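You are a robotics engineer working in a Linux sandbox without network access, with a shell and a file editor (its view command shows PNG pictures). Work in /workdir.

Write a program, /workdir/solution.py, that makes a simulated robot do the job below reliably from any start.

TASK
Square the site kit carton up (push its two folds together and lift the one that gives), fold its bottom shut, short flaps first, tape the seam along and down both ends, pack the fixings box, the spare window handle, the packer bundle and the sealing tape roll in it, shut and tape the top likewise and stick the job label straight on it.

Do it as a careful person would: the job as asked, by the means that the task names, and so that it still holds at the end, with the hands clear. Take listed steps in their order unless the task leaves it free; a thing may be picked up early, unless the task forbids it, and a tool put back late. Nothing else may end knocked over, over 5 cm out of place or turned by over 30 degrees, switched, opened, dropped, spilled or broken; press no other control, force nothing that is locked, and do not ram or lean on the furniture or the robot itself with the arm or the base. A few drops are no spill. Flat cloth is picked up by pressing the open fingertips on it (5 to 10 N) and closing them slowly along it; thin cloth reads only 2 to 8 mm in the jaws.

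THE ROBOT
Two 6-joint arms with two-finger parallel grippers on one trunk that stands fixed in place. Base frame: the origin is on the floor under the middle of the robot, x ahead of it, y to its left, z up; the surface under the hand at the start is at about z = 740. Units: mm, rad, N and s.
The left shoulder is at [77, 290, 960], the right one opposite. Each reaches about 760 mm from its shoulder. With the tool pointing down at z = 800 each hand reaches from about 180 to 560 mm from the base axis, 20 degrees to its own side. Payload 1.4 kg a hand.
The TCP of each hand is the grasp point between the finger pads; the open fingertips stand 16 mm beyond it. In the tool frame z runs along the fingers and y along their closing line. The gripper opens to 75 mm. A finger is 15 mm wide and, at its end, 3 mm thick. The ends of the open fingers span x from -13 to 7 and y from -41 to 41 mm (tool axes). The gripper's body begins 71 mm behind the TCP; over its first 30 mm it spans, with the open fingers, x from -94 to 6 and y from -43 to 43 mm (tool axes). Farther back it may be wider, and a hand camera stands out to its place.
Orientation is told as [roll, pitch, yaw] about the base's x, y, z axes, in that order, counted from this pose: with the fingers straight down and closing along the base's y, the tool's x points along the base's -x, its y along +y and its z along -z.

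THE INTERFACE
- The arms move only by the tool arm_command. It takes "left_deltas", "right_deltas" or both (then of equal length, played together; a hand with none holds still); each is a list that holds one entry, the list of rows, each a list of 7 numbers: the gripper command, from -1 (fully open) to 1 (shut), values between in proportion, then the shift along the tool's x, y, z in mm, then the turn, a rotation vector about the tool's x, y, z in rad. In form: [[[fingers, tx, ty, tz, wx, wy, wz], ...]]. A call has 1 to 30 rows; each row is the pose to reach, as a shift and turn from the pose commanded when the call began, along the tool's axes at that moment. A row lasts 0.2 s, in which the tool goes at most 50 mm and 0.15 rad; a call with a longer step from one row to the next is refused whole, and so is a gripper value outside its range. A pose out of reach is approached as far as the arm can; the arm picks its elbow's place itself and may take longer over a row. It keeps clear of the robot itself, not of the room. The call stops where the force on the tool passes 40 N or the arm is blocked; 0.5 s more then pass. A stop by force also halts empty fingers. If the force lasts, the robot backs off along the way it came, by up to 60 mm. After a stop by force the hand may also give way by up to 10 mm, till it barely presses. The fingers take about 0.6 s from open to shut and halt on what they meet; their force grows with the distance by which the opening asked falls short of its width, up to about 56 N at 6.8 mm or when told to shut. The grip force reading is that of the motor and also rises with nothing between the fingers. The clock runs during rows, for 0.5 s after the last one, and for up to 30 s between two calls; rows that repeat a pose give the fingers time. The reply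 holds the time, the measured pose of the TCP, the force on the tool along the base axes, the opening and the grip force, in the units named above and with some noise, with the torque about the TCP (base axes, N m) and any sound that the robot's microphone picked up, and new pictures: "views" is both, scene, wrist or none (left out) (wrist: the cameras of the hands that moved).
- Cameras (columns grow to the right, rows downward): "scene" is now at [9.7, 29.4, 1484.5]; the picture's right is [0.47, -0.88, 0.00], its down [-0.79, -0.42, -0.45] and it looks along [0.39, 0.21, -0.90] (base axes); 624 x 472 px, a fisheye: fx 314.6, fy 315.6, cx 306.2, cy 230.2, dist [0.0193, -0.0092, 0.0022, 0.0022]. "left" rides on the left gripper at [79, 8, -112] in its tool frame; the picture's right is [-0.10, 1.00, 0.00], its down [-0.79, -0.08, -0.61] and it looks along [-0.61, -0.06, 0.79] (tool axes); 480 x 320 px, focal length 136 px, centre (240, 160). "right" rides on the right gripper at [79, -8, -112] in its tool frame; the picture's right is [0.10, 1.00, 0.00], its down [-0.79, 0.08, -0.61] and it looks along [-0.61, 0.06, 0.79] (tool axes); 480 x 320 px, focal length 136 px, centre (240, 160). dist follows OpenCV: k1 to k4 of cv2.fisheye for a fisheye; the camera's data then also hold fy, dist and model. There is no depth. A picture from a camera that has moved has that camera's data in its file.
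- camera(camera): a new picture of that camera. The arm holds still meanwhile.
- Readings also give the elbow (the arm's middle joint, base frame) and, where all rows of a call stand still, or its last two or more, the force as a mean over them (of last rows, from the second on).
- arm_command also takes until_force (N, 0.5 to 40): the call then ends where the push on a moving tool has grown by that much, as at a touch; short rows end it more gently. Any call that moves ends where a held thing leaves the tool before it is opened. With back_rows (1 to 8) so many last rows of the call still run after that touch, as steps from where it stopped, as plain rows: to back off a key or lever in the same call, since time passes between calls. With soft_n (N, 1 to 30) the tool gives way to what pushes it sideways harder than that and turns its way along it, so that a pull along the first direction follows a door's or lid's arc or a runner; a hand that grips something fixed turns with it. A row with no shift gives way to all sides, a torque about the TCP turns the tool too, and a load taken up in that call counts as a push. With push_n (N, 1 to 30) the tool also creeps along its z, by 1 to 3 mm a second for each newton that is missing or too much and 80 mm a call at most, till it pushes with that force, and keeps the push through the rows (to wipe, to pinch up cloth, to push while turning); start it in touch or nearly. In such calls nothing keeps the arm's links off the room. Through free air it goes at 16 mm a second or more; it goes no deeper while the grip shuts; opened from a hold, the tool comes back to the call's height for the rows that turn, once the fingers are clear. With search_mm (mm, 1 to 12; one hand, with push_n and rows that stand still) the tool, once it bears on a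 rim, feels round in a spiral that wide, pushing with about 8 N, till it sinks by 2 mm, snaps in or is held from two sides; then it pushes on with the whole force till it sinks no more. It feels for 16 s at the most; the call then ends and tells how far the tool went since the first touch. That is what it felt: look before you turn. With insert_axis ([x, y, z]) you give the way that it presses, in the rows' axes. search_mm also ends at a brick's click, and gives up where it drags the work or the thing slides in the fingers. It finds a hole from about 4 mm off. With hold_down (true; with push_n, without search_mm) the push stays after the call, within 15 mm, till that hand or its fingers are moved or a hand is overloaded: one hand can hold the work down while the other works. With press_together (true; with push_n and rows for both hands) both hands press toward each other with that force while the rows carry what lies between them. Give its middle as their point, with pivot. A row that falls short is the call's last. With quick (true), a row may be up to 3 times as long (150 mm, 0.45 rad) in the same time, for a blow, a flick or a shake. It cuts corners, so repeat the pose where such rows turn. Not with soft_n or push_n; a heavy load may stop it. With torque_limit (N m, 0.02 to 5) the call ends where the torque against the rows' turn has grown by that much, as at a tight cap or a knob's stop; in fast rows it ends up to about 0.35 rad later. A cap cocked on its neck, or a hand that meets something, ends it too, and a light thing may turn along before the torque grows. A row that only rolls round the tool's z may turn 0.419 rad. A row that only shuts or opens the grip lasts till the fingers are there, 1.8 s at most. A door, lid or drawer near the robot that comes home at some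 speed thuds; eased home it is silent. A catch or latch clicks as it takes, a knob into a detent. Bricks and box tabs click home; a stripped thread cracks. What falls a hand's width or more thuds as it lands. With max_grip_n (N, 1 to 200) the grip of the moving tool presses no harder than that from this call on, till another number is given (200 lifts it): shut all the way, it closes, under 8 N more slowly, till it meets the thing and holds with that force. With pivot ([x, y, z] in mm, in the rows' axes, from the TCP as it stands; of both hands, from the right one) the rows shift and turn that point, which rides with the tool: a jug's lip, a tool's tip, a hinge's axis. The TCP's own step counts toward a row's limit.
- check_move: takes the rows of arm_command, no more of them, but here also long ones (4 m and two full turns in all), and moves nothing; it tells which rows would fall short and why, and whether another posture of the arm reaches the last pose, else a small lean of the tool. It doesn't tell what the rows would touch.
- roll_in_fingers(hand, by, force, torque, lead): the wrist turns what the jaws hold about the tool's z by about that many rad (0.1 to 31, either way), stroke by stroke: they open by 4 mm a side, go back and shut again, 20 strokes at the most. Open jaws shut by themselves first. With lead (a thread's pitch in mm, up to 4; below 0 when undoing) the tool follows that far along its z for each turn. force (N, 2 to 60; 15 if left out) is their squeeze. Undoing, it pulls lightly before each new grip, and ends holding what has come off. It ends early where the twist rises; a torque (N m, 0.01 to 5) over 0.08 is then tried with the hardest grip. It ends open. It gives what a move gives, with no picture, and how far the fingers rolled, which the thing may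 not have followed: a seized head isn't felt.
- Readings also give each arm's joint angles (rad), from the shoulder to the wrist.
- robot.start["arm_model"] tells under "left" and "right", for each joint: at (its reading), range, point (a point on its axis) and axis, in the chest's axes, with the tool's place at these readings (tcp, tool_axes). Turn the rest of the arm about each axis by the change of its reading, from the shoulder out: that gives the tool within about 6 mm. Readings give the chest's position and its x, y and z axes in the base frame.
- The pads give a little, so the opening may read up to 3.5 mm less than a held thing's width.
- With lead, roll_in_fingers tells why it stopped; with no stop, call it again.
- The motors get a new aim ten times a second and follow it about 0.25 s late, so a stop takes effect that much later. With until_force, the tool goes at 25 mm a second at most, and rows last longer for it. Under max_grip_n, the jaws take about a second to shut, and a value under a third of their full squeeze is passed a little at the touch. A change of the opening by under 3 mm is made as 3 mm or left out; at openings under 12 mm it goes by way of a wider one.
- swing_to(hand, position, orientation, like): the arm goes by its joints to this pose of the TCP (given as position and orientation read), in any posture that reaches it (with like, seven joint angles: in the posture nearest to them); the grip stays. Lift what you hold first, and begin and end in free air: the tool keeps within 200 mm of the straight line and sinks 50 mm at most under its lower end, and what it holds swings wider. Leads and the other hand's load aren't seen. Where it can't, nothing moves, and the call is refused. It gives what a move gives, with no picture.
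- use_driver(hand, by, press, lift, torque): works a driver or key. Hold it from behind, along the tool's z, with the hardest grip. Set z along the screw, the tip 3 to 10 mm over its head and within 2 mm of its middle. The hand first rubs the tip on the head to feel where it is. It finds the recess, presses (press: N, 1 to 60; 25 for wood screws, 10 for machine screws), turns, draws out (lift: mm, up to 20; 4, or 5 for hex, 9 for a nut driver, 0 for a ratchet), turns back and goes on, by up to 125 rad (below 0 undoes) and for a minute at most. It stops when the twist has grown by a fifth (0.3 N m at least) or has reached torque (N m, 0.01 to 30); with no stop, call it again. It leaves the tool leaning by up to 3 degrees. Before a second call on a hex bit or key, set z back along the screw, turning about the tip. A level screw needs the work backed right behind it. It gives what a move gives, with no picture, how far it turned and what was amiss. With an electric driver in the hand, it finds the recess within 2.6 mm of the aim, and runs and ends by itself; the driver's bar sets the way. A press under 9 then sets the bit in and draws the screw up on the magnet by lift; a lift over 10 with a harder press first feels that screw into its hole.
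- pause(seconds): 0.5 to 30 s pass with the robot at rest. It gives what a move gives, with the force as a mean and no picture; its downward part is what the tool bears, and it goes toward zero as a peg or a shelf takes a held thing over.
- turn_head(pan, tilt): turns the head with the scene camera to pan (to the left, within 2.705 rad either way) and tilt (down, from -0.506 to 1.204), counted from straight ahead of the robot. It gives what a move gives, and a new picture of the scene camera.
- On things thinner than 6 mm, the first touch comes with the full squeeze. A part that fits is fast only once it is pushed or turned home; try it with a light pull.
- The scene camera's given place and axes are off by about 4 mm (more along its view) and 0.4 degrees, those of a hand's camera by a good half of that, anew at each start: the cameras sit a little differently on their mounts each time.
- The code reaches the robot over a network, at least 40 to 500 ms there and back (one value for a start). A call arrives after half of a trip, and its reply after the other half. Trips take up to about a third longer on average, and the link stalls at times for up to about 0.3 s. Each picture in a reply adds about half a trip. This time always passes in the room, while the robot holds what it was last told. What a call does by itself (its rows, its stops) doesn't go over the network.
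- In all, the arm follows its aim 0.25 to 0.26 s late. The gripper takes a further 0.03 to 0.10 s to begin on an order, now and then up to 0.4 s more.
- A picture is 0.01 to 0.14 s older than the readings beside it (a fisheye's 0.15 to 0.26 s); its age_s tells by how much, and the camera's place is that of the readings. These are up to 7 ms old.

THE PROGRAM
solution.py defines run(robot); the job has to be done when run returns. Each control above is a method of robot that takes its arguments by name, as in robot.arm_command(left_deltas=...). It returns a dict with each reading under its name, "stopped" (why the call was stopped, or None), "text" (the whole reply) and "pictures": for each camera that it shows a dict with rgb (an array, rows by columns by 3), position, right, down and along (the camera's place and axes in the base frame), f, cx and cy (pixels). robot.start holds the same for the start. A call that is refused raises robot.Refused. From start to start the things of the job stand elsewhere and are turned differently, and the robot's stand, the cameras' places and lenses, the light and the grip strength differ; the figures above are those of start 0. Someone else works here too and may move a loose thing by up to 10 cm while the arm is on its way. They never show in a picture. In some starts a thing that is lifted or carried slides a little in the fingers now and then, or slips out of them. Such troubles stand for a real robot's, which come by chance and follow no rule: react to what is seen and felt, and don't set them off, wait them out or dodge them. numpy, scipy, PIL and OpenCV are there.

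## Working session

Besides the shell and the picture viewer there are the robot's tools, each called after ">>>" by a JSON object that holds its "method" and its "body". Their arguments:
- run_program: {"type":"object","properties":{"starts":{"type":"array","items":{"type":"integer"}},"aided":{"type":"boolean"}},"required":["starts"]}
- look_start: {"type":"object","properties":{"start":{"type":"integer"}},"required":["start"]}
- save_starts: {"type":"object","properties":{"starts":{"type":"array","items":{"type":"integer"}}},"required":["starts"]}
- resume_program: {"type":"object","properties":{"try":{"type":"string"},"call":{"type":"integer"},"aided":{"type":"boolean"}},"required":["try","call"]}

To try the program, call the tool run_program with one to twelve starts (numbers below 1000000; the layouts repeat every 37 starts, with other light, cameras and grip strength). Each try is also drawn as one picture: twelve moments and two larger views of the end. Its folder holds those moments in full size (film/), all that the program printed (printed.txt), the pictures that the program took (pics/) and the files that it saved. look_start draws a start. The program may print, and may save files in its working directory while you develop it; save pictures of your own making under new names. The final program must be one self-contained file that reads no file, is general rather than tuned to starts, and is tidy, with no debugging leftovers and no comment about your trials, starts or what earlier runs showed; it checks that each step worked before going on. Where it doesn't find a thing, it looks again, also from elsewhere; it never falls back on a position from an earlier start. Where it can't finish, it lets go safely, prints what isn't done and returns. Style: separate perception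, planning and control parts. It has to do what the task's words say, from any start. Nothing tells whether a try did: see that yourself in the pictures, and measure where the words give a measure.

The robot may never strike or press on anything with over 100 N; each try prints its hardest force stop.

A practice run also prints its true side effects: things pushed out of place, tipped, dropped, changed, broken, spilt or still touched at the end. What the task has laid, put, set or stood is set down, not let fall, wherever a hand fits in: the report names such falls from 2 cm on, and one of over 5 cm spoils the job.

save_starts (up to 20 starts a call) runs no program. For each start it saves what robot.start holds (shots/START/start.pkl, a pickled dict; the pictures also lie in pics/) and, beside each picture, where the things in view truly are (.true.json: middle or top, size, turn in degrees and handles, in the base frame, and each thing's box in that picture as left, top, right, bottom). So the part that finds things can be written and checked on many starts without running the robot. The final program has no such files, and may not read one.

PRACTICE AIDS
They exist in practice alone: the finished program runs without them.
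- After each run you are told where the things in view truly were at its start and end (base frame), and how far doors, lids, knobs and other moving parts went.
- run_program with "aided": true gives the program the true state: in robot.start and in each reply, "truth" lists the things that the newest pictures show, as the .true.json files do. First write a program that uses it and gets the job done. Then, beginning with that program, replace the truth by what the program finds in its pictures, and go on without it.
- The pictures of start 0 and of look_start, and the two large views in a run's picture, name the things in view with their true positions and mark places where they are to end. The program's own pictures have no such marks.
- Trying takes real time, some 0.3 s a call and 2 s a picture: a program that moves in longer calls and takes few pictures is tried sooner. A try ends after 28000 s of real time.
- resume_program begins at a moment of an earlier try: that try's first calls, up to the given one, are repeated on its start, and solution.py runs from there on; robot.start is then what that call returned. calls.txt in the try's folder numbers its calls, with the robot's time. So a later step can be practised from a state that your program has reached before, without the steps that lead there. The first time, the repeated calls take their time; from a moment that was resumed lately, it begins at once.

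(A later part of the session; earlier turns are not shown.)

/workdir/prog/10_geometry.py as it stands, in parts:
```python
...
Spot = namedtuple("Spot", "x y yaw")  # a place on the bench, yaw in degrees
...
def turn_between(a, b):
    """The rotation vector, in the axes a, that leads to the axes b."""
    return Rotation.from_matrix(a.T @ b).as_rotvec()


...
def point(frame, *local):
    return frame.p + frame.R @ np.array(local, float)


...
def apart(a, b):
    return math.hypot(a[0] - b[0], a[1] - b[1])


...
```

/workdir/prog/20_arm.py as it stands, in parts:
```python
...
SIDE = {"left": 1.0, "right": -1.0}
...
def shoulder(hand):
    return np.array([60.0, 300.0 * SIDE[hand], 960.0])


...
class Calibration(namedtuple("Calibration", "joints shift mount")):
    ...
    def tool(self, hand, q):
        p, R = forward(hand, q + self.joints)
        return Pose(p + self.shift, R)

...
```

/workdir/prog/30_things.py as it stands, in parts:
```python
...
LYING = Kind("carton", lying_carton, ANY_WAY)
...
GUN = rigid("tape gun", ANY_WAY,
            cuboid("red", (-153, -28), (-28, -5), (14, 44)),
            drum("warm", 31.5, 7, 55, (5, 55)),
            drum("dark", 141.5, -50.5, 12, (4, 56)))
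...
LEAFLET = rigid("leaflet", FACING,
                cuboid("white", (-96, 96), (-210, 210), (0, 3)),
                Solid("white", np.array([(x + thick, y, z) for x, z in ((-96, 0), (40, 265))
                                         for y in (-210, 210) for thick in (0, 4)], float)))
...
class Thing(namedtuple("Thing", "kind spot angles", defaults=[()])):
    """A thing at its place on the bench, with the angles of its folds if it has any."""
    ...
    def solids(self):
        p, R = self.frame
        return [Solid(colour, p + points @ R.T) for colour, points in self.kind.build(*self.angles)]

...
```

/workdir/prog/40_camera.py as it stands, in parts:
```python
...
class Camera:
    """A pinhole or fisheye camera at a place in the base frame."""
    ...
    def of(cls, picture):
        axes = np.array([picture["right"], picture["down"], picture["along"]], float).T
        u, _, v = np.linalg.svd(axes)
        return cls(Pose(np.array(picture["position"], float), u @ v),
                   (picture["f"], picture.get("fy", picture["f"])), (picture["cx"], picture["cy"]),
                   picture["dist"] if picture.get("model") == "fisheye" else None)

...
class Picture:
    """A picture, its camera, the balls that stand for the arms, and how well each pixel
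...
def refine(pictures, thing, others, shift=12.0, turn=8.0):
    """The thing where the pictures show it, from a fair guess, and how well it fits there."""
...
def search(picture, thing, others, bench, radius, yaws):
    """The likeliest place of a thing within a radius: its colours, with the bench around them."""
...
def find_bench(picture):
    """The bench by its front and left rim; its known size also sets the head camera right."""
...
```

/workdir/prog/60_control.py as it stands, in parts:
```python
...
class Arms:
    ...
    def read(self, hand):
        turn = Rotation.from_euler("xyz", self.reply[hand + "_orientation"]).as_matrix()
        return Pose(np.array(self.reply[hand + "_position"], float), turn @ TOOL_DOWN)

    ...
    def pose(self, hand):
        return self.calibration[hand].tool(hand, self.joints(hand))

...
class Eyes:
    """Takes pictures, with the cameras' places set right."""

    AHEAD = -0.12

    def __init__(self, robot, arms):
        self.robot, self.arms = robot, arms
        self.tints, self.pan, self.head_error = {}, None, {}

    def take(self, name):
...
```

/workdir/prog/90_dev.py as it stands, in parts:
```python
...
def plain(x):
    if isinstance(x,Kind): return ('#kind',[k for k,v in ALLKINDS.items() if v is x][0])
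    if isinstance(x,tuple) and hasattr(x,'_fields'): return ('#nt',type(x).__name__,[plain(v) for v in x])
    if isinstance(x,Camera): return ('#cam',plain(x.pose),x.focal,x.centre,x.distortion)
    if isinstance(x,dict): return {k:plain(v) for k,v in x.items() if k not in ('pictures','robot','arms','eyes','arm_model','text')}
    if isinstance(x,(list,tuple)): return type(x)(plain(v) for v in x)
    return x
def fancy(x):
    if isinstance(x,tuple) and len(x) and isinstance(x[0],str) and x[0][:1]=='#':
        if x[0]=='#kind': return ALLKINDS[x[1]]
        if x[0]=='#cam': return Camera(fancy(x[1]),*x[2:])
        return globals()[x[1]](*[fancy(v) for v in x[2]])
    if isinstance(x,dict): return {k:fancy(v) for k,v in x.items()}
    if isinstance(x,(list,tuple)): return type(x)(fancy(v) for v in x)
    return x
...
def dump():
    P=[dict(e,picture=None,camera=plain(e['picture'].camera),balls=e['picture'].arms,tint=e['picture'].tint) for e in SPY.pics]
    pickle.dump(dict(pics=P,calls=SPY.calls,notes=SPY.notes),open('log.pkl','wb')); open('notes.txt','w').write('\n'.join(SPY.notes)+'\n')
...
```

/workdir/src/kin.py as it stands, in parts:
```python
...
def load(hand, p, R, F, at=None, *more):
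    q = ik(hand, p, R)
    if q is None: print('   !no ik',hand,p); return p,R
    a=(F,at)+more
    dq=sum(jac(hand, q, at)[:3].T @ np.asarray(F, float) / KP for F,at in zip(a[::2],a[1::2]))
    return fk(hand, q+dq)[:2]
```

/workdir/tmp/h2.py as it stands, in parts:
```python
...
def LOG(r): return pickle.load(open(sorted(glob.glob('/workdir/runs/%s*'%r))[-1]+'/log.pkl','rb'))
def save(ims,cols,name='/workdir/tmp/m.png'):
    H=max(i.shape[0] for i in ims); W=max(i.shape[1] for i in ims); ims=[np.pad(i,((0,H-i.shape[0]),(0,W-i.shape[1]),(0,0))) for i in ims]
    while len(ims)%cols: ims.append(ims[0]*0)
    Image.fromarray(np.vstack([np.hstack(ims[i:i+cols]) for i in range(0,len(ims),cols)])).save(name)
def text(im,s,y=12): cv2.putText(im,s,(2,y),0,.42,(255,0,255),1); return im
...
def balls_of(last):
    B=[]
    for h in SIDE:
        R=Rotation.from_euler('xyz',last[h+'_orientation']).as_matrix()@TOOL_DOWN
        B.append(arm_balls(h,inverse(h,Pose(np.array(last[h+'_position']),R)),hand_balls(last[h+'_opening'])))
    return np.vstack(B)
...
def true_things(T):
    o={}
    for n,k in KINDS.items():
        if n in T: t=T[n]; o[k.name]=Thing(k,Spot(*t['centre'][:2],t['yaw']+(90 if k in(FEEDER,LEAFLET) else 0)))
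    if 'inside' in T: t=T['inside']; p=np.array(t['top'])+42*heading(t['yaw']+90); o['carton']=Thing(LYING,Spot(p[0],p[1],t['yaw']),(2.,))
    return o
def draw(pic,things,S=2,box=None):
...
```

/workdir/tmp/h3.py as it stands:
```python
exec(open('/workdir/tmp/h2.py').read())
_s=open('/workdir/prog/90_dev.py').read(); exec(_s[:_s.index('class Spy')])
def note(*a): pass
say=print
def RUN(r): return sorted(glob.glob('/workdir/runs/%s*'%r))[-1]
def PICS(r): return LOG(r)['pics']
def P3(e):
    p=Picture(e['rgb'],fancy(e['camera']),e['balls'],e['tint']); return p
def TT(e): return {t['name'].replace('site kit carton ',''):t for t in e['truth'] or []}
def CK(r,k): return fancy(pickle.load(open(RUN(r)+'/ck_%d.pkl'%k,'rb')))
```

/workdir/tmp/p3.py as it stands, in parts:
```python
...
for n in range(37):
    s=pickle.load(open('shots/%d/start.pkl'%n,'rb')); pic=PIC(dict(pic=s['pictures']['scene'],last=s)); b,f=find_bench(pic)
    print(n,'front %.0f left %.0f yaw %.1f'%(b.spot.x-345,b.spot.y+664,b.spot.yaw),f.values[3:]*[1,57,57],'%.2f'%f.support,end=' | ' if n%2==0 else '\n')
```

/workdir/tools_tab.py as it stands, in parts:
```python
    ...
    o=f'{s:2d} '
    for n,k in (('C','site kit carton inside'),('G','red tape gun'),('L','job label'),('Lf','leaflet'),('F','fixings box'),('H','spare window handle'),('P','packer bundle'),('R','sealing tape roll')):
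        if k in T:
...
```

```bash
cd /workdir && cat exp.py
```

```text
def s_quarter(b):
    t=b.T['inside']; a=rad(t['yaw']); ex=np.array([np.cos(a),np.sin(a),0]); ey=np.cross(UP,ex)
    c=np.array(t['top'])+42*ey
    b.go(left=(np.array([380,250,950.]),rpy([-0.5,0,0])),right=(np.array([380,-250,980.]),rpy([0.5,0,0])))
    quarter(b,c,-ex,np.array([390,0,0.]),Y,864)
def s_creep(b):
    c,a=carton(b); e=dirv(a); zh=914; f=np.cross(e,UP)
    def at(h,phi,r=58,F=0,gap=0):
        s=SG[h]; a=rad(phi); n=np.cos(a)*s*e+np.sin(a)*UP; u=np.cos(a)*UP-np.sin(a)*s*e
        P=c*[1,1,0]+zh*UP+110*s*e+r*u+(5+gap)*n-20*f; tl=rad(np.interp(phi,[0,60,130,170],[50,35,18,5]))
        R=framey(-np.cos(tl)*UP-np.sin(tl)*s*e,e); return load(h,P-R@TIP,R,-F*n,P)
    both(b,lambda h,t:at(h,0,gap=25),[0]); b.st('ready')
    both(b,lambda h,t:at(h,t,F=min(3,t/15)),np.linspace(0,90,9),step=6); b.st('90'); b.snap(tag='90')
    for k in range(2): b.wait(15); b.st('held'); b.snap(tag='held')
    both(b,lambda h,t:at(h,t,gap=15),[60,20],step=25); b.snap(tag='free'); b.wait(2); b.snap(tag='free'); b.wait(10); b.snap(tag='free')
    for ov,hold in ((135,0),(135,0),(135,30),(160,0)):
        both(b,lambda h,t:at(h,t,F=3),np.linspace(40,ov,9),step=6); b.st('%d'%ov); b.snap(tag='%d'%ov)
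        if hold: b.wait(hold); b.st('held'); b.snap(tag='held')
        both(b,lambda h,t:at(h,t,gap=15),[100,70,40],step=25); b.snap(tag='free'); b.wait(2); b.snap(tag='free'); b.wait(10); b.snap(tag='free')
    print(b.last['left_position'],b.cmd['left'][0],b.guess('left')[0],b.cmd['right'][0],b.guess('right')[0])
    for k,v in b.T.items(): print(v)

def s_yaw(b):
    c0,a0=carton(b); a0=(a0%180); c1=np.array([412,0,0.]); a1=-12; ztop=988
    def at(t,up=0):
        c=c0+(c1-c0)*t; e=dirv(a0+(a1-a0)*t); n=np.cross(UP,e)
        R=framey(-UP*np.cos(rad(35))+e*np.sin(rad(35)),n); return c-77*n-70*e+(ztop-14+up)*UP,R
    b.go(left=(np.array([330,300,1000.]),rpy([-0.6,0,0])))
    b.grip(right=50); jgo(b,'right',*at(0,38)); b.go(right=at(0),step=10); b.st('over flap')
    b.grip(right=0,n=5,max_grip_n=20); b.st('pinched')
    b.go(right=[at(t,4) for t in np.linspace(0,1,9)]+[at(1,-3)],step=10,astep=0.07); b.st('yawed')
    b.grip(right=50); b.go(right=at(1,38)); b.snap(tag='yawed')
def s_longs(b):
    if DRY: b.T['inside']=dict(top=[410,-10,906],yaw=-10)
    c,a=carton(b); e=dirv(a); e*=np.sign(e[0]); m=np.cross(UP,e); zh=914; b.v.update(c=c,e=e,m=m)
    def at(h,y,z,tl,F=0*UP,x=0):
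        s=SG[h]; P=c+(zh+z)*UP+y*s*m+x*e; tl=rad(tl)
        R=framey(-np.cos(tl)*UP-np.sin(tl)*s*m+0.5*e,m); return load(h,P-R@TIP,R,-F[0]*s*m-F[2]*UP,P)
    b.grip(left=0,right=0,max_grip_n=200)
    X={'left':-20,'right':-20}; V=lambda a,c:np.array([a,0,c])
    both(b,lambda h,t:at(h,115,t,25,x=-20),[100,52]); b.st('ready')
    both(b,lambda h,t:at(h,t[0],52,t[1],V(t[2],0),-20),[(78,15,2),(65,15,6),(25,28,4)],step=5); b.st('broke'); b.snap(tag='broke')
    both(b,lambda h,t:at(h,t[0],t[1],35,V(t[2],4),-20+t[3]*(X[h]+20)),[(26,30,2,0.5),(22,6,0,1)],step=6); b.st('shut'); b.snap(tag='shut')
    b.wait(10)
    both(b,lambda h,t:at(h,t[0],t[1],35,x=X[h]),[(28,30),(40,62),(110,85)],step=8); b.snap(tag='free')
    b.go(left=(np.array([330,250,1000.]),rpy([-0.6,0,0])))
def hold(b,x,y,up=0,F=0,lean=87):
    c,e,m=(b.v[k] for k in 'cem'); P=c+x*e+y*m+(916+up)*UP
    R=frame(-UP*np.cos(rad(lean))-m*np.sin(rad(lean))+0.15*e,-UP); return load('left',P-R@[6,0,14],R,-F*UP,P+(40 if y<0 else 10)*m)
def s_gun(b):
    b.head(-0.6,1.0)
    jgo(b,'right',np.array([300,-330,980.]),rpy([0,0,-0.3])); b.snap()
    b.T['red tape gun']=dict(centre=[494,-465,769],yaw=3)
    t=b.T['red tape gun']; c=np.array(t['centre']); G=yawm(rad(t['yaw'])); print(c,t['yaw'])
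    def tool(c,G,grip,up=0,W=0): return load('right',c+G@grip[0]+up*UP,G@grip[1],W*UP,c+G@[15,0,0]+up*UP)
    g1=gun_grip(rad(25),-65); b.grip(right=70)
    b.go(right=tool(c,G,g1,80)); b.go(right=tool(c,G,g1,-5),step=10); b.grip(right=0,n=4); b.st('gripped')
    c2=c+[-90,10,0]; az=np.arctan2(c2[1]+300-100,c2[0]-60-60)
    G2=yawm(az+rad(82)); print('turn to',np.degrees(az)+82)
    b.go(right=[tool(c,G,g1,0,5),tool(c,G,g1,25,5),tool(c2,G2,g1,25,5),tool(c2,G2,g1,0,5),tool(c2,G2,g1,-5,0)],step=10,astep=0.08); b.st('turned')
    b.grip(right=70); b.go(right=tool(c2,G2,g1,110)); b.snap()
    if DRY or 1: b.T['red tape gun']=dict(centre=c2,yaw=np.degrees(az)+82)
    t=b.T['red tape gun']; c=np.array(t['centre']); G=yawm(rad(t['yaw'])); print(c,t['yaw'])
    g2=gun_grip(rad(15),-55,True); p,R=tool(c,G,g2,110); print(ik('right',p,R))
    jgo(b,'right',p,R)
    b.go(right=tool(c,G,g2,-5),step=10); b.grip(right=0,n=4); b.st('gripped'); b.snap('right','held')
    b.go(right=[tool(c,G,g2,0,5),tool(c,G,g2,150,5)],step=15); b.st('lifted'); b.v['grip']=g2
def gun(b,s,h,beta,F=0*UP,y=0):
    c,e,m=(b.v[k] for k in 'cem'); t=-e; G=gun_axes(t,rad(beta)); P=c+s*t+h*UP+y*m+b.v.get('off',0)
    p,R=gun_tool(P,G,b.v['grip']); return load('right',p,R,F,P,5*UP,P+G@([15,0,0]-ROLLER))
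def guntruth(b):
    b.snap(); t=b.T['red tape gun']; p,R=b.pose('right'); G=R@b.v['grip'][1].T
    print('  gun',t['centre'],t.get('yaw'),t.get('tilt'),t.get('handles'),'model',p-G@b.v['grip'][0],p+G@([-94,-16.5,0]-b.v['grip'][0]),'roller',p+G@(ROLLER-b.v['grip'][0]))
def s_hold(b):
    b.head(-0.1,1.0); c,a=carton(b); e=dirv(a); e*=np.sign(e[0]); b.v.update(c=c,e=e,m=np.cross(UP,e))
    b.grip(left=0); b.go(left=[hold(b,20,80,up=75),hold(b,20,-28,up=65)]); b.snap('left','above')
    b.go(left=[hold(b,20,-28,up=20,F=4),hold(b,20,-25,F=18)],step=6); b.st('held'); b.snap('left','held'); b.snap(tag='held')
    c,a=carton(b); e=dirv(a); e*=np.sign(e[0]); b.v.update(c=c,e=e,m=np.cross(UP,e))
def s_ready(b):
    jgo(b,'right',*gun(b,-150,950,60,y=-90),n=14); b.st('side'); guntruth(b)
    pass
def roller(b):
    p,R=b.pose('right'); G=R@b.v['grip'][1].T; c,e,m=(b.v[k] for k in 'cem'); P=p+G@(ROLLER-b.v['grip'][0]); t=-e
    return np.array([(P-c)@t,(P-c)@m,P[2]]),np.degrees(np.arctan2(-G[2,0],-G[:,0]@t)),np.degrees(np.arcsin(G[2,2])),np.degrees(np.arcsin(G[:,2]@t))
def push(b):
    p,R=b.pose('right'); G=R@b.v['grip'][1].T; c,e,m=(b.v[k] for k in 'cem'); at=lambda x:p+G@(x-b.v['grip'][0])
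    F=b.feel('right',at(ROLLER),5*UP,at(np.array([15,0,0]))); return np.array([-F@e,F@m,F[2]])
def servo(b,s,h,beta,a=None,N=0,tag=''):
    "a: 0 first wall, 90 top, 180 second wall"
    c,e,m=(b.v[k] for k in 'cem'); B=np.array([-e,m,UP]).T
    F=np.zeros(3)
    if a is not None:
        a=rad(a); n=np.array([np.cos(a),0,-np.sin(a)]); t=np.array([np.sin(a),0,np.cos(a)])
        b.v['T']=T=np.clip(0.5*b.v.get('T',0)+0.5*push(b)@t,0,12); F=N*n+T*t
    b.v['y']=y=np.clip(b.v.get('y',0)-0.4*roller(b)[0][1],-25,25) if tag!='seek' else 0
    b.go(right=gun(b,s,h,beta,B@F,y),step=5,astep=0.04)
    r=roller(b); print('  #%d %s aim %.0f %.0f b%.0f | at'%(b.n,tag,s,h,beta),r[0].round(),'b%.0f roll%.0f yaw%.0f'%r[1:],'push',push(b).round(1),'L',b.pose('left')[0].round(),b.last.get('heard',''))
    return r[0]
def s_first(b):
    s=-160
    while s<-80:
        s+=8; r=servo(b,s,868,88,tag='seek')
        if push(b)[0]>1.0 or DRY: break
    r=servo(b,r[0],868,88,0,4,'press'); s0=r[0]; b.v['s0']=s0
    h=868
    while h<950 and r[0]<s0+11: h+=6; r=servo(b,s0+max(0,r[0]-s0),h,88,0,3.5,'up')
    guntruth(b); b.v['h0']=h0=r[2]-2
    for k in range(4): r=servo(b,s0+24+8*k,h0,85,90,3+k,'top')
    guntruth(b)
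def s_side(b):
    b.go(left=[hold(b,20,-28,up=12),hold(b,10,55,up=12)],step=10); b.snap(tag='released')
    b.go(left=hold(b,10,50,F=18),step=6); b.st('side'); b.snap(tag='side'); b.snap('left','side')
def s_along(b):
    s=b.v['s0']+48; s1=b.v['s0']+227+12
    while s<s1-30:
        s+=15; r=servo(b,s,b.v['h0'],np.interp(s,[-90,-40,60],[83,75,48]),90,6,'along')
    guntruth(b); b.snap('left','along')
def s_second(b):
    s0=b.v['s0']; s1=s0+251; h0=b.v['h0']; s=100; r=roller(b)[0]
    while s<s1-18: s+=6; r=servo(b,s,h0,45,90,3,'over')
    for a in (110,135,160,180): r=servo(b,s1-12+10*np.sin(rad(a)-np.pi/2),h0-12+10*np.cos(rad(a)-np.pi/2),45,tag='corner')
    h=h0-12
    for N in (0.5,1,2,3,3,3,3): h-=7; r=servo(b,s1,h,45,180,N,'down')
    guntruth(b); b.v.update(s1=s1,h1=h)
def s_cut(b):
    for be in (50,55,60,65,70,75): r=servo(b,b.v['s1'],b.v['h1'],be,180,3,'tilt')
    guntruth(b)
    for k in range(1,12):
        r=servo(b,b.v['s1']+8*k,b.v['h1']-2*k,70,tag='pull')
    guntruth(b)
    b.go(right=gun(b,b.v['s1']+30,b.v['h1']+20,50,y=-160),step=15);b.snap(); b.snap('left')
def look(b,h,eye,at,roll):
    "put the wrist camera at eye, looking at a point"
    best=None
    for r,v in [(r,v) for r in np.arange(-180,180,15) for v in ([-.15,0,1],[0,.7,1],[0,-.7,1],[-.5,1,1],[-.5,-1,1],[-1,1.6,1],[-1,-1.6,1])]:
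        Rc=frame(np.array(at,float)-eye,-UP)@rot([0,0,rad(r)]); R=Rc@frame(v,[1,0,0]).T; p=eye-R@[79,0,-112]; m=margin(h,p,R)
        if p[2]>950 and (best is None or m>best[0]): best=(m,p,R)
    print('look',best[0]); jgo(b,h,*best[1:]); b.snap(h,'look')
def s_look(b):
    b.go(left=hold(b,10,55,up=60)); b.snap()
    c,e,m=(b.v[k] for k in 'cem')
    look(b,'left',c-260*e+150*m+1020*UP,c-113*e+890*UP,0)
    look(b,'left',c+130*m+1150*UP,c+890*UP,0)
def put(b,s,h,beta,y=0,F=0*UP,free=(1,1,1),tol=None,tag='',n=8):
    c,e,m=(b.v[k] for k in 'cem'); B=np.array([-e,m,UP]).T
    for k in range(n):
        tr=b.v.setdefault('trim',np.zeros(3))
        b.go(right=gun(b,s+tr[0],h+tr[2],beta,B@F,y+tr[1]),step=6,astep=0.04,hold=1)
        r=roller(b); err=([s,y,h]-r[0])*np.array(free); b.v['trim']=tr+np.clip(0.6*err,-6,6)
        print('  #%d %s aim %.0f %.0f %.0f b%.0f | at'%(b.n,tag,s,y,h,beta),r[0].round(1),'b%.0f r%.0f y%.0f'%r[1:],'tr',tr.round(),'F',push(b).round(1),b.last.get('heard',''))
        if tol is None or np.abs(err).max()<tol or DRY: break
    return r[0]
S_,Z_=np.array([1.0,0,0]),np.array([0,0,1.0])
def touch(b,P,beta,d,step,far=60):
    P=np.array(P,float); fr=1-np.abs(d); P=P+8*d; r=put(b,P[0],P[2],beta,free=fr,tag='touch'); slow=0
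    for k in range(int(far/step)):
        P=P+step*d; r2=put(b,P[0],P[2],beta,free=fr,tag='touch'); slow=slow+1 if (r2-r)@d<0.3*step else 0; r=r2
        if slow>=2 or (DRY and k>2): break
    return r
def press(b,s,h,beta,d,Ns=(2,4.5,7)):
    for N in Ns: r=put(b,s,h,beta,F=N*d,free=1-np.abs(d),tag='press')
def s_first(b):
    put(b,-140,955,78); put(b,-85,950,85,tag='over',tol=3); h0=touch(b,[-85,0,950],85,-Z_,3)[2]; b.v['h0']=h0
    put(b,-85,h0+15,85); put(b,-150,h0+15,85); put(b,-150,h0-60,88,tol=3)
    s0=touch(b,[-150,0,h0-60],88,S_,5)[0]; b.v['s0']=s0
    press(b,s0,h0-60,88,S_); guntruth(b)
    for h in (-50,-40,-32,-25,-20): put(b,s0,h0+h,88,F=7*S_,free=(0,1,1),tag='up')
    press(b,s0,h0-20,88,S_,(3,0))
    put(b,s0-4,h0+4,86); put(b,s0+20,h0+4,85,tol=2)
    press(b,s0+20,h0,85,-Z_); guntruth(b)
    for s in (32,48): put(b,s0+s,h0,84,F=-7*Z_,free=(1,1,0),tag='top')
def s_along(b):
    s0,h0=b.v['s0'],b.v['h0']
    for s in (70,95,120,145,170,195,212,223,229): r=put(b,s0+s,h0,np.interp(s,[48,180],[84,43]),F=-7*Z_,free=(1,1,0),tag='along')
    h0=b.v['h0']=r[2]
def s_second(b):
    s0,h0=b.v['s0'],b.v['h0']
    press(b,s0+229,h0,43,-Z_,(3,0)); put(b,s0+262,h0+2,43); put(b,s0+272,h0-20,43,tol=2)
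    s1=touch(b,[s0+272,0,h0-20],43,-S_,4)[0]; b.v['s1']=s1
    press(b,s1,h0-21,43,-S_,(1.5,3,5,7)); guntruth(b)
    for h in (-30,-40,-50,-60): put(b,s1,h0+h,43,F=-7*S_,free=(0,1,1),tag='down')
def s_cut(b):
    s1,h0=b.v['s1'],b.v['h0']
    for be in (48,53,58,63,68):
        put(b,s1,h0-60,be,F=-5*S_,free=(0,1,1),tag='tilt')
        if 'snap' in str(b.last.get('heard')): break
    press(b,s1,h0-60,be,-S_,(2,0)); put(b,s1+30,h0-50,50); put(b,s1+30,h0-50,50,y=-70); b.snap()
    b.go(left=hold(b,10,55,up=60)); c,e,m=(b.v[k] for k in 'cem')
    look(b,'left',c-230*e+130*m+1000*UP,c-113*e+890*UP,0)
    look(b,'left',c+130*m+1150*UP,c+890*UP,0)
    look(b,'left',c+190*e+130*m+980*UP,c+113*e+890*UP,0)
def s_park(b):
    c=np.array([494,-465,769.])+[-90,10,0]; az=np.arctan2(c[1]+300-100,c[0]-60-60); G=yawm(az+rad(82)); g=b.v['grip']
    tool=lambda up,W:load('right',c+G@g[0]+up*UP,G@g[1],W*UP,c+G@[15,0,0]+up*UP)
    b.go(right=[gun(b,165,960,40,y=-40),gun(b,0,990,50,y=-60),gun(b,-140,960,60,y=-130)]); jgo(b,'right',*tool(150,5),n=14)
    b.go(right=[tool(0,5),tool(-5,0)],step=10); b.grip(right=70); b.go(right=tool(110,0)); jgo(b,'right',np.array([300,-330,980.]),rpy([0,0,-0.3])); b.snap()
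def lab(b,x,z=0,tilt=10,y=0,side=1):
    c,a=b.v['lab']; f=dirv(a+90); return c+x*f+y*np.cross(UP,f)+z*UP, framey(f*np.cos(rad(tilt))-UP*np.sin(rad(tilt)),side*UP)
def s_peek(b):
    t=b.T['job label']; b.v['lab']=(np.array(t['centre']),t['yaw']); print(t,b.T['label feeder'])
    b.grip(left=40); b.go(left=(np.array([450,260,1000.]),rpy([0,-0.6,0]))); jgo(b,'left',*lab(b,-120,60,20,side=1)); b.snap('left','high')
    b.go(left=lab(b,-100,0,10,side=1),hold=1); b.snap('left','level'); b.st('level')
    b.go(left=lab(b,-55,0,10,side=1),hold=1,step=8); b.snap('left','in'); b.st('in')
def ltruth(b,tag):
    QUIET.append(1); b.snap('left',tag); b.snap(tag=tag); QUIET.pop(); t=b.T['job label']; print(tag,'label',t['centre'],t['yaw'],t.get('tilt'),t['foot_top_z'],b.last.get('heard'),'hand',b.pose('left')[0].round(),b.feel('left',b.pose('left')[0]).round(1),'carton',b.T['inside']['top'])
def s_pinch(b):
    b.head(0.2,0.9)
    b.go(left=lab(b,-57,14,10,side=1),hold=1,step=8); b.grip(left=16); ltruth(b,'ready')
    b.grip(left=0,n=5); ltruth(b,'pinched')
    b.go(left=lab(b,-57,30,10,side=1),hold=1,step=4); ltruth(b,'up')
    b.go(left=lab(b,-50,60,10,side=1),hold=1,step=4); ltruth(b,'up')
    b.go(left=lab(b,-50,110,10,side=1),hold=1,step=6); ltruth(b,'up')
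    b.go(left=lab(b,-150,160,10,side=1),hold=1,step=12); ltruth(b,'free')
def s_lay(b):
    b.head(0.1,1.05); c,a=carton(b); e=dirv(a); e*=np.sign(e[0]); m=np.cross(UP,e); top=915.5+11; b.v.update(c=c,e=e,m=m)
    def at(x,z,tl): return c+x*e+33*m+(top+z)*UP, framey(e*np.cos(rad(tl))-UP*np.sin(rad(tl)),UP)
    b.go(left=(b.cmd['left'][0]+[-100,-50,40],b.cmd['left'][1])); jgo(b,'left',*at(-48,80,5)); ltruth(b,'above')
    for w in ((-48,45,5),(-51,30,12),(-55,16,20),(-57,8,24)): b.go(left=at(*w),step=4,astep=0.04,hold=1)
    ltruth(b,'lay')
def s_rel(b):
    c,e,m=(b.v[k] for k in 'cem'); top=915.5+11
    def at(x,z,tl): return c+x*e+33*m+(top+z)*UP, framey(e*np.cos(rad(tl))-UP*np.sin(rad(tl)),UP)
    def pr(x,z,F=0,y=35):
        P=c+x*e+y*m+(915.5+z)*UP; R=framey(-UP+0.7*m+0.1*e,m); return load('right',P-R@TIP,R,-F*UP,P)
    b.grip(right=0); jgo(b,'right',*pr(35,60,y=-60)); b.go(right=[pr(35,20),pr(35,0,6)],step=6,hold=1); ltruth(b,'press'); b.st()
    b.grip(left=8); ltruth(b,'open')
    for w in ((-65,10,24),(-75,12,24),(-90,18,24),(-110,40,24)): b.go(left=at(*w),step=3,hold=1); ltruth(b,'out')
    b.go(left=(np.array([300,250,1000.]),rpy([0,-0.6,0])))
    b.go(right=[pr(35,0,5),pr(-50,0,5),pr(-50,20)],step=6,hold=1); ltruth(b,'wiped')
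    b.go(right=pr(-50,60,y=-150)); ltruth(b,'done'); print(b.T['job label'])
def s_flip(b):
    if not DRY: b.head(0,1.05)
    c,a=carton(b); e=dirv(a); e*=np.sign(e[0]); m=np.cross(UP,e)
    b.grip(left=0,right=0); b.go(left=(np.array([380,250,980.]),rpy([-0.5,0,0])),right=(np.array([380,-250,980.]),rpy([0.5,0,0])))
    def clamp(h,c,e,p,out=0,F=0,W=0):
        s=SG[h]; f=np.cross(e,UP); d=np.cos(p)*f-np.sin(p)*UP; R=framey(-s*e+d,e); P=c+s*(78.5+out)*e
        return load(h,P-R@TIP,R,-s*F*e+W*UP,P)
    def turn(c0,e0,c1,e1,top,F=8):
        both(b,lambda h,t:clamp(h,c0+t*UP,e0,rad(50),40),[80,0]); b.st('beside')
        both(b,lambda h,t:clamp(h,c0,e0,rad(50),0,F),[0],step=5); b.st('squeeze'); b.snap(tag='squeeze')
        def at(h,t):
            c=c0+(c1-c0)*min(1,t/0.7); c[2]=np.interp(t,[0,.5,.7,1],[c0[2],top,top,c1[2]])
            return clamp(h,c,unit(e0+(e1-e0)*t),rad(np.interp(t,[0,0.1,0.7,1],[50,50,115,115])),0,F,np.interp(t,[0,.1,.9,1],[0,1.5,1.5,-1]))
        for t0,t1 in ((0,.3),(.3,.5),(.5,.7),(.7,1)): both(b,at,np.linspace(t0,t1,4),step=8,astep=0.06); b.st('t'); b.snap(tag='mid')
        both(b,lambda h,t:clamp(h,c1,e1,rad(115),25),[0],step=6)
        both(b,lambda h,t:clamp(h,c1+t[0]*UP,e1,rad(t[1]),60),[(0,115),(60,80)]); b.snap(tag='free')
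    turn(c-70*e+852*UP,m,np.array([430,0,923.5]),Y,965)
    for k,v in b.T.items(): print(v)
    turn(np.array([430-35,0,853.5]),Y,np.array([400,0,838]),Y,905)
def s_lift(b):
    if not DRY: b.head(0,1.05)
    b.go(left=(np.array([380,250,980.]),rpy([-0.5,0,0])),right=(np.array([380,-250,980.]),rpy([0.5,0,0])))
    for op,al,sg,p,F in ((50,28,1,80,8),(0,28,1,80,8),(50,28,-1,80,8),(50,10,1,80,8),(50,28,1,80,14)):
        c,a=carton(b); e=dirv(a); e*=np.sign(e[0]); m=np.cross(UP,e); c=c+858*UP
        def clamp(h,c,out=0,F=0):
            s=SG[h]; d=np.cos(rad(p))*e-np.sin(rad(p))*UP; R=frame(-s*m*np.cos(rad(al))+d*np.sin(rad(al)),sg*d); P=c+s*(78.5+out)*m
            return load(h,P-R@[-10 if sg>0 else 5,0,16],R,-s*F*m,P)
        b.grip(left=op,right=op); [jgo(b,h,*clamp(h,c+100*UP,60)) for h in SG]
        both(b,lambda h,t:clamp(h,c,30),[0]); both(b,lambda h,t:clamp(h,c,0,F),[0],step=5); b.st('sq'); b.snap('left','sq')
        both(b,lambda h,t:clamp(h,c+30*UP,0,F),[0],step=5); b.st('up'); b.snap(tag='up %s'%((op,al,sg,F),)); b.snap('left','up')
        both(b,lambda h,t:clamp(h,c,0,F),[0],step=5); both(b,lambda h,t:clamp(h,c+t*UP,60),[0,100]); b.snap()
def run(robot):
    b=Bot(robot)
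    b.do('square',square,log=False); b.do('quarter',s_quarter); b.do('creep',s_creep); b.do('yaw',s_yaw); b.do('longs',s_longs)
    b.do('gun',s_gun); b.do('hold',s_hold); b.do('ready',s_ready); b.do('first',s_first); b.do('side',s_side); b.do('along',s_along); b.do('second',s_second); b.do('cut',s_cut)
    b.do('park',s_park); b.do('flip',s_flip)
```

```bash
cd /workdir && cat > tmp/ev.py <<'E'
exec(open('/workdir/tmp/h3.py').read())
ims=[]
for r in sorted(glob.glob('/workdir/runs/052*')):
    r=r.split('/')[-1]; L=LOG(r); P=L['pics']
    try: d=CK(r,1)
    except: continue
    print(r[9:],[n for n in L['notes'] if '==' in n])
    for h in SIDE:
        c=d['A']['calibration'][h]; print('  ',h,(c.joints*1000).round(),c.shift.round(1),c.mount.p.round(1),(turn_between(np.eye(3),c.mount.R)*1000).round())
    for e in P:
        if e['step']=='hovers' and e['cam']!='scene':
            p=P3(e); th=fancy(e['things']); h=e['cam']; tool=fancy(e['cal'])[h].tool(h,e['q'][h])
            n=min(th,key=lambda n:apart(th[n].spot,tool.p)); t,f=refine([p],th[n],[u for k,u in th.items() if k!=n])
            print('     ',h,n[-6:],(np.array(t.spot)-th[n].spot).round(1),'%.2f'%f.support,f.points,end=';')
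            if r[-3:] in('105','132'): ims.append(text(draw(p,[*th.values(),fancy(e['bench'])],1),r+n))
    print()
save(ims,3)
E
python3 tmp/ev.py
```

```text
105 ['#5 == 0 survey cpu 4.78 clock 3.20', '#29 == 1 calibrate cpu 2.98 clock 73.00', '#42 == 2 hovers cpu 0.45 clock 106.80']
   left [  4.   1.  20. -37.  15.  22.] [7.  0.5 1.6] [ 1.5 -0.2 -2.9] [-5.  1. -1.]
   right [  3.  -9.  22. -21. -20.   2.] [ 9.9  0.  -0.3] [ 1.1  1.2 -1.6] [-1. -3. -3.]
      left gs box [-0.9 -1.4 -0.2] 1.00 77;      left handle [ 1.6 -1.6 -1.1] 0.99 87;      left bundle [0.5 0.7 0.8] 0.87 61;      left e roll [ 0.2 -2.5 -0. ] 1.00 40;      right pe gun [5.1 3.1 1.3] 0.75 138;
106 ['#5 == 0 survey cpu 4.67 clock 3.40', '#29 == 1 calibrate cpu 2.91 clock 77.90', '#39 == 2 hovers cpu 0.36 clock 106.30']
   left [  7.  -2.  26. -14.  22.  40.] [9.7 4.  2.3] [ 1.1  0.3 -4.2] [0. 2. 0.]
   right [ 16.   6.  20.  -3.  31. -17.] [10.1  3.9  3.2] [ 1.7  2.4 -4.8] [ 0.  0. -1.]
      left gs box [ 2.2 -2.9  0.2] 0.90 63;      left handle [ 2.1  0.9 -1.4] 0.96 79;      left e roll [ 0.8 -0.8  0. ] 1.00 40;
107 ['#5 == 0 survey cpu 5.14 clock 3.40', '#29 == 1 calibrate cpu 2.73 clock 77.50', '#39 == 2 hovers cpu 0.32 clock 99.70']
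   left [  5. -21.  35. -36.  23. -31.] [ 4.4 -3.3 -1.1] [ 0.2  0.3 -1.4] [-2.  3.  3.]
   right [  9.  13.  -5.  11.   1. -40.] [ 5.7 -1.1  0.7] [1.  1.3 1.5] [-3.  2.  0.]
      left gs box [ 2.4 -2.3 -0.7] 1.00 78;      left handle [ 4.  -1.1  0.8] 0.90 81;      left bundle [ 5.4 -0.3 -0.6] 0.80 61;      left e roll [ 2.  -0.8  0. ] 1.00 40;
118 ['#5 == 0 survey cpu 4.75 clock 3.40', '#29 == 1 calibrate cpu 2.95 clock 77.90', '#37 == 2 hovers cpu 0.30 clock 95.00']
   left [-13. -16.  38. -44. -43.  -7.] [ 1.8 -1.8  0.7] [-0.1  0.5 -2. ] [-2.  3.  3.]
   right [ 19. -20.  22. -27.  37.  -8.] [ 2.9 -1.4 -3.1] [1.4 1.5 1.3] [-3.  1. -1.]
      left handle [-3.  -1.9 -0.2] 0.88 82;      left bundle [ 1.5 -2.6 -1.1] 0.80 61;      left e roll [ 1.2 -1.3 -0. ] 0.95 40;
119 ['#5 == 0 survey cpu 4.89 clock 3.70', '#29 == 1 calibrate cpu 2.81 clock 85.80', '#37 == 2 hovers cpu 0.30 clock 111.10']
   left [  6. -11.  33. -50.   8.  15.] [ 4.8 -0.3  0.4] [-0.9  1.4 -1.9] [-3. -1. -0.]
   right [ 11.  29.   1.  26.  20. -19.] [11.9  0.2  3.3] [-0.8  0.8 -4.4] [-2. -1. -1.]
      left gs box [ 1.9 -3.6 -0.9] 1.00 78;      left handle [ 3.3 -0.8 -0.2] 0.84 86;      left e roll [ 2.2 -0.5  0. ] 1.00 40;
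128 ['#5 == 0 survey cpu 5.09 clock 4.10', '#29 == 1 calibrate cpu 2.76 clock 80.70', '#39 == 2 hovers cpu 0.31 clock 111.90']
   left [  3.   2.  12. -15.  25.  24.] [ 8.9  2.  -1.2] [-0.1  1.7 -0.7] [-2.  3.  2.]
   right [15. 19. -9. 11. 23. 19.] [ 8.8 -0.   1.2] [ 0.8  1.5 -1.2] [-1.  0.  0.]
      left gs box [ 1.1 -0.7 -0.4] 1.00 76;      left handle [-0.2 -0.9  0.3] 0.90 88;      right pe gun [ 2.2 -3.1  0.9] 0.57 118;
132 ['#7 == 0 survey cpu 5.41 clock 4.10', '#31 == 1 calibrate cpu 2.78 clock 76.40', '#46 == 2 hovers cpu 0.40 clock 110.10']
   left [  2.  13.  16.  42.  20. 123.] [16.9  6.7  2.3] [ 2.   0.6 -2.4] [-5.  0. -4.]
   right [  8.  -7.  34. -27. -21. -76.] [8.  0.2 2.6] [-1.8  0.1 -5.4] [-4. -2. -2.]
      left gs box [-1.1 -1.3 -0.2] 1.00 76;      left handle [-3.5 -0.5  0.4] 0.90 82;      left bundle [ 0.8 -0.7  0.6] 0.82 62;      left e roll [-1.2  1.5  0. ] 0.95 40;      right pe gun [ 6.1 -0.2  0.3] 0.77 128;
```

View /workdir/tmp/m.png

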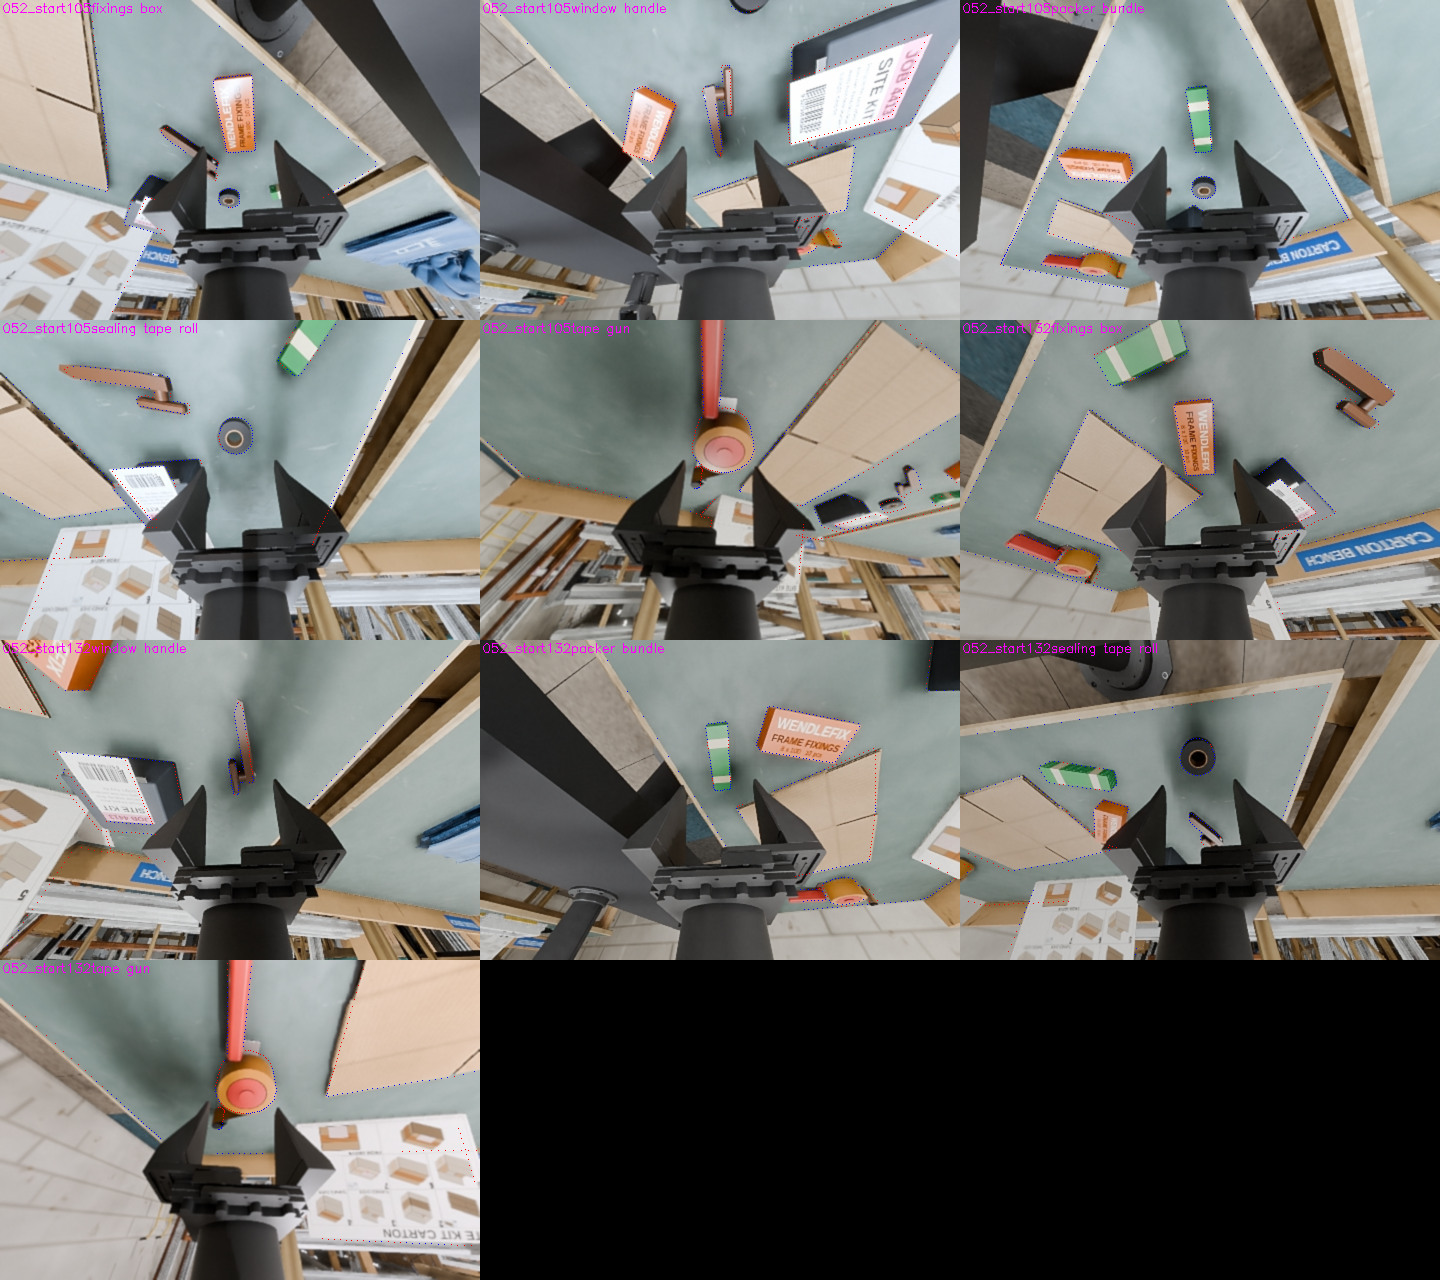

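```bash
cd /workdir && cat > tmp/mklay.py <<'E'
exec(open('/workdir/tmp/h3.py').read())
import os
L={}
for n in list(range(37))+list(range(74,94)):
    st=pickle.load(open('shots/%d/start.pkl'%n,'rb')); T={}
    for f in glob.glob('shots/%d/pics/*.true.json'%n):
        for t in json.load(open(f))['things']: T[t['name'].replace('site kit carton ','')]=t
    th=true_things(T); pic=st['pictures']['scene']
    p=Picture(pic['rgb'],Camera.of(pic),balls_of(st)); b,f=find_bench(p)
    miss=[k for k in ('carton','tape gun','label feeder','leaflet','fixings box','window handle','packer bundle','sealing tape roll') if k not in th]
    L[n]=dict(things=th,bench=b)
    if miss: print(n,miss)
pickle.dump(plain(L),open('tmp/lay0.pkl','wb'))
E
python3 tmp/mklay.py; ls runs | awk -F_ '{print $1}' | uniq | tail -3; cat tools_tab.py | head -30
```

```text
0 ['tape gun', 'leaflet']
1 ['tape gun']
2 ['leaflet']
3 ['tape gun', 'leaflet']
4 ['tape gun', 'leaflet']
5 ['tape gun', 'leaflet']
6 ['tape gun', 'leaflet']
7 ['tape gun', 'leaflet']
8 ['tape gun', 'leaflet']
9 ['tape gun', 'leaflet']
10 ['leaflet']
11 ['tape gun', 'leaflet']
12 ['tape gun', 'leaflet']
13 ['tape gun', 'leaflet']
14 ['tape gun', 'leaflet']
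15 ['tape gun', 'leaflet']
16 ['tape gun', 'leaflet']
17 ['tape gun', 'leaflet']
18 ['tape gun', 'leaflet']
19 ['leaflet']
20 ['tape gun', 'leaflet']
21 ['tape gun', 'leaflet']
22 ['tape gun', 'leaflet']
23 ['tape gun', 'leaflet']
24 ['tape gun', 'leaflet']
25 ['tape gun', 'leaflet']
26 ['leaflet']
27 ['leaflet']
28 ['tape gun', 'leaflet']
29 ['tape gun', 'leaflet']
30 ['tape gun', 'leaflet']
31 ['leaflet']
32 ['tape gun', 'leaflet']
33 ['tape gun', 'leaflet']
34 ['tape gun', 'leaflet']
35 ['leaflet']
36 ['tape gun']
74 ['tape gun', 'leaflet']
75 ['tape gun', 'leaflet']
76 ['leaflet']
77 ['tape gun', 'leaflet']
78 ['tape gun', 'leaflet']
79 ['tape gun', 'leaflet']
80 ['tape gun', 'leaflet']
81 ['tape gun', 'leaflet']
82 ['tape gun', 'leaflet']
83 ['tape gun', 'leaflet']
84 ['tape gun', 'leaflet']
85 ['leaflet']
86 ['tape gun', 'leaflet']
87 ['tape gun', 'leaflet']
88 ['tape gun', 'leaflet']
89 ['tape gun', 'leaflet']
90 ['leaflet']
91 ['tape gun', 'leaflet']
92 ['tape gun', 'leaflet']
93 ['leaflet']
049
050
052
import json,glob
for s in range(37):
    T={}
    for f in glob.glob(f'shots/{s}/pics/*.true.json'):
        for t in json.load(open(f))['things']: T[t['name']]=t
    o=f'{s:2d} '
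    for n,k in (('C','site kit carton inside'),('G','red tape gun'),('L','job label'),('Lf','leaflet'),('F','fixings box'),('H','spare window handle'),('P','packer bundle'),('R','sealing tape roll')):
        if k in T:
            t=T[k];c=t.get('centre',t.get('top'))
            o+=f"{n}({c[0]:.0f},{c[1]:.0f}"+(f",{t['yaw']:.0f}) " if n in 'C G L Lf'.split() else ') ')
    print(o)
    for n in T:
        if not any(a in n for a in ('carton','gun','label','leaflet','fixings','handle','packer','roll')): print('   other',n)
```

```bash
cd /workdir && cat > tmp/mklay.py <<'E'
exec(open('/workdir/tmp/h3.py').read())
L=fancy(pickle.load(open('tmp/lay0.pkl','rb'))); out={}
for n in range(37):
    st=pickle.load(open('shots/%d/start.pkl'%n,'rb')); th=L[n]['things']; b=L[n]['bench']; B=balls_of(st); s=''
    for k in (GUN,LEAFLET):
        if k.name in th: continue
        best=None
        for cam in ('scene','right'):
            pic=st['pictures'][cam]; c=Camera.of(pic); p=Picture(pic['rgb'],c,B[np.linalg.norm(B[:,:3]-c.pose.p,axis=1)>B[:,3]+60])
            t=Thing(k,Spot(480,-570,15) if k is GUN else Spot(b.spot.x+220,-150,0))
            try:
                t,sc=search(p,t,list(th.values()),b,170 if k is GUN else 300,range(-20,50,8) if k is GUN else k.yaws); t,f=refine([p],t,list(th.values()))
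            except Exception as e: continue
            if best is None or sc*f.support>best[0]: best=(sc*f.support,t,cam)
            if k is LEAFLET: break
        th[k.name]=best[1]; s+=' %s %.2f %s %s'%(k.name,best[0],best[2],np.array(best[1].spot).round())
    print(n,s); out[n]=dict(things=th,bench=b)
pickle.dump(plain(out),open('tmp/lay.pkl','wb'))
E
python3 tmp/mklay.py | cut -c1-110
cat > tmp/h4.py <<'E'
exec(open('/workdir/tmp/h3.py').read())
LAY=fancy(pickle.load(open('/workdir/tmp/lay.pkl','rb')))
COL=dict(warm=(220,160,100),red=(230,40,40),green=(30,170,60),dark=(50,50,60),white=(250,250,250),bench=(150,175,165))
def top(things,bench,title='',mm=4.0,extra=()):
    im=np.full((int(1000/mm),int(1500/mm),3),90,np.uint8)
    px=lambda P:np.stack([(600-P[...,1])/mm,(1000-P[...,0])/mm],-1).round().astype(np.int32)
    for t in [bench,*things]:
        for c,P in t.solids(): cv2.fillConvexPoly(im,cv2.convexHull(px(P)),COL[c])
        if t.kind is LYING: cv2.circle(im,tuple(px(point(t.frame,-110,-100,0))),3,(0,0,255),-1)
    for t in extra:
        for c,P in t.solids(): cv2.polylines(im,[cv2.convexHull(px(P))],True,(0,0,255))
    for h in SIDE: cv2.circle(im,tuple(px(shoulder(h))),3,(0,0,0),-1); cv2.circle(im,tuple(px(shoulder(h))),int(600/mm),(120,120,120),1)
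    return text(im,title)
E
cat > tmp/a.py <<'E'
exec(open('/workdir/tmp/h4.py').read())
save([top(L['things'].values(),L['bench'],str(n),5) for n,L in LAY.items()],6)
E
python3 tmp/a.py
```

```text
0  tape gun 0.64 right [ 501. -572.  -13.] leaflet 0.35 scene [836. -54.   3.]
1  tape gun 0.52 right [ 499. -453.    5.]
2  leaflet 0.46 scene [ 833. -379.  -15.]
3  tape gun 0.48 right [ 478. -449.   -3.] leaflet 0.14 scene [1004. -231.    4.]
4  tape gun 0.44 right [ 407. -551.   14.] leaflet 0.07 scene [928. 145. -25.]
5  tape gun 0.60 right [ 492. -642.    1.] leaflet 0.29 scene [ 750. -249.   -1.]
6  tape gun 0.43 right [ 555. -549.  -11.] leaflet 0.58 scene [ 850. -149.    2.]
7  tape gun 0.36 right [ 546. -611.  -11.] leaflet 0.41 scene [ 875. -269.   -5.]
8  tape gun 0.57 right [ 498. -676.   30.] leaflet 0.40 scene [ 825. -364.    2.]
9  tape gun 0.73 right [ 523. -563.  -12.] leaflet 0.09 scene [869. -21. -41.]
10  leaflet 0.11 scene [ 878. -249.   45.]
11  tape gun 0.46 right [ 606. -593.   29.] leaflet 0.39 scene [ 953. -289.   -2.]
12  tape gun 0.44 right [ 456. -639.   20.] leaflet 0.55 scene [ 861. -272.   -0.]
13  tape gun 0.52 right [ 601. -476.   36.] leaflet 0.10 scene [1011.  -91.   34.]
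14  tape gun 0.47 right [ 403. -625.    4.] leaflet 0.19 scene [860. -54.  -1.]
15  tape gun 0.53 right [ 637. -615.   24.] leaflet 0.14 scene [ 856. -228.   21.]
16  tape gun 0.45 right [ 496. -622.   28.] leaflet 0.56 scene [ 845. -179.    1.]
17  tape gun 0.61 right [ 570. -509.    9.] leaflet 0.11 scene [987. -10. -43.]
18  tape gun 0.58 right [ 441. -634.  -12.] leaflet 0.03 scene [913.  -1. -22.]
19  leaflet 0.04 scene [894.  39. -21.]
20  tape gun 0.44 right [ 401. -521.    6.] leaflet 0.04 scene [892.  28. -22.]
21  tape gun 0.64 right [ 468. -498.  -15.] leaflet 0.06 scene [883.  93. -22.]
22  tape gun 0.15 right [ 571. -720.   35.] leaflet 0.45 scene [ 915. -376.    1.]
23  tape gun 0.63 right [ 560. -618.   -2.] leaflet 0.07 scene [ 801. -242.   34.]
24  tape gun 0.54 right [ 563. -560.  -15.] leaflet 0.10 scene [ 899. -199.   38.]
25  tape gun 0.35 right [ 431. -623.   10.] leaflet 0.09 scene [ 857. -270.   30.]
26  leaflet 0.47 scene [ 758. -303.   -3.]
27  leaflet 0.51 scene [ 827. -354.   -1.]
28  tape gun 0.31 right [ 430. -606.   30.] leaflet 0.07 scene [ 907. -108.  -24.]
29  tape gun 0.32 scene [ 399. -422.   32.] leaflet 0.35 scene [ 847. -117.    1.]
30  tape gun 0.61 right [ 592. -559.   -3.] leaflet 0.11 scene [ 906. -149.   29.]
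31  leaflet 0.57 scene [ 823. -184.    1.]
32  tape gun 0.48 right [ 507. -671.    6.] leaflet 0.49 scene [ 895. -353.   -1.]
33  tape gun 0.55 right [ 581. -698.    9.] leaflet 0.15 scene [ 950. -352.   27.]
34  tape gun 0.40 right [ 563. -578.   10.] leaflet 0.46 scene [ 909. -169.   -1.]
35  leaflet 0.55 scene [ 787. -281.   -4.]
36  tape gun 0.64 right [ 511. -530.   -3.]
```

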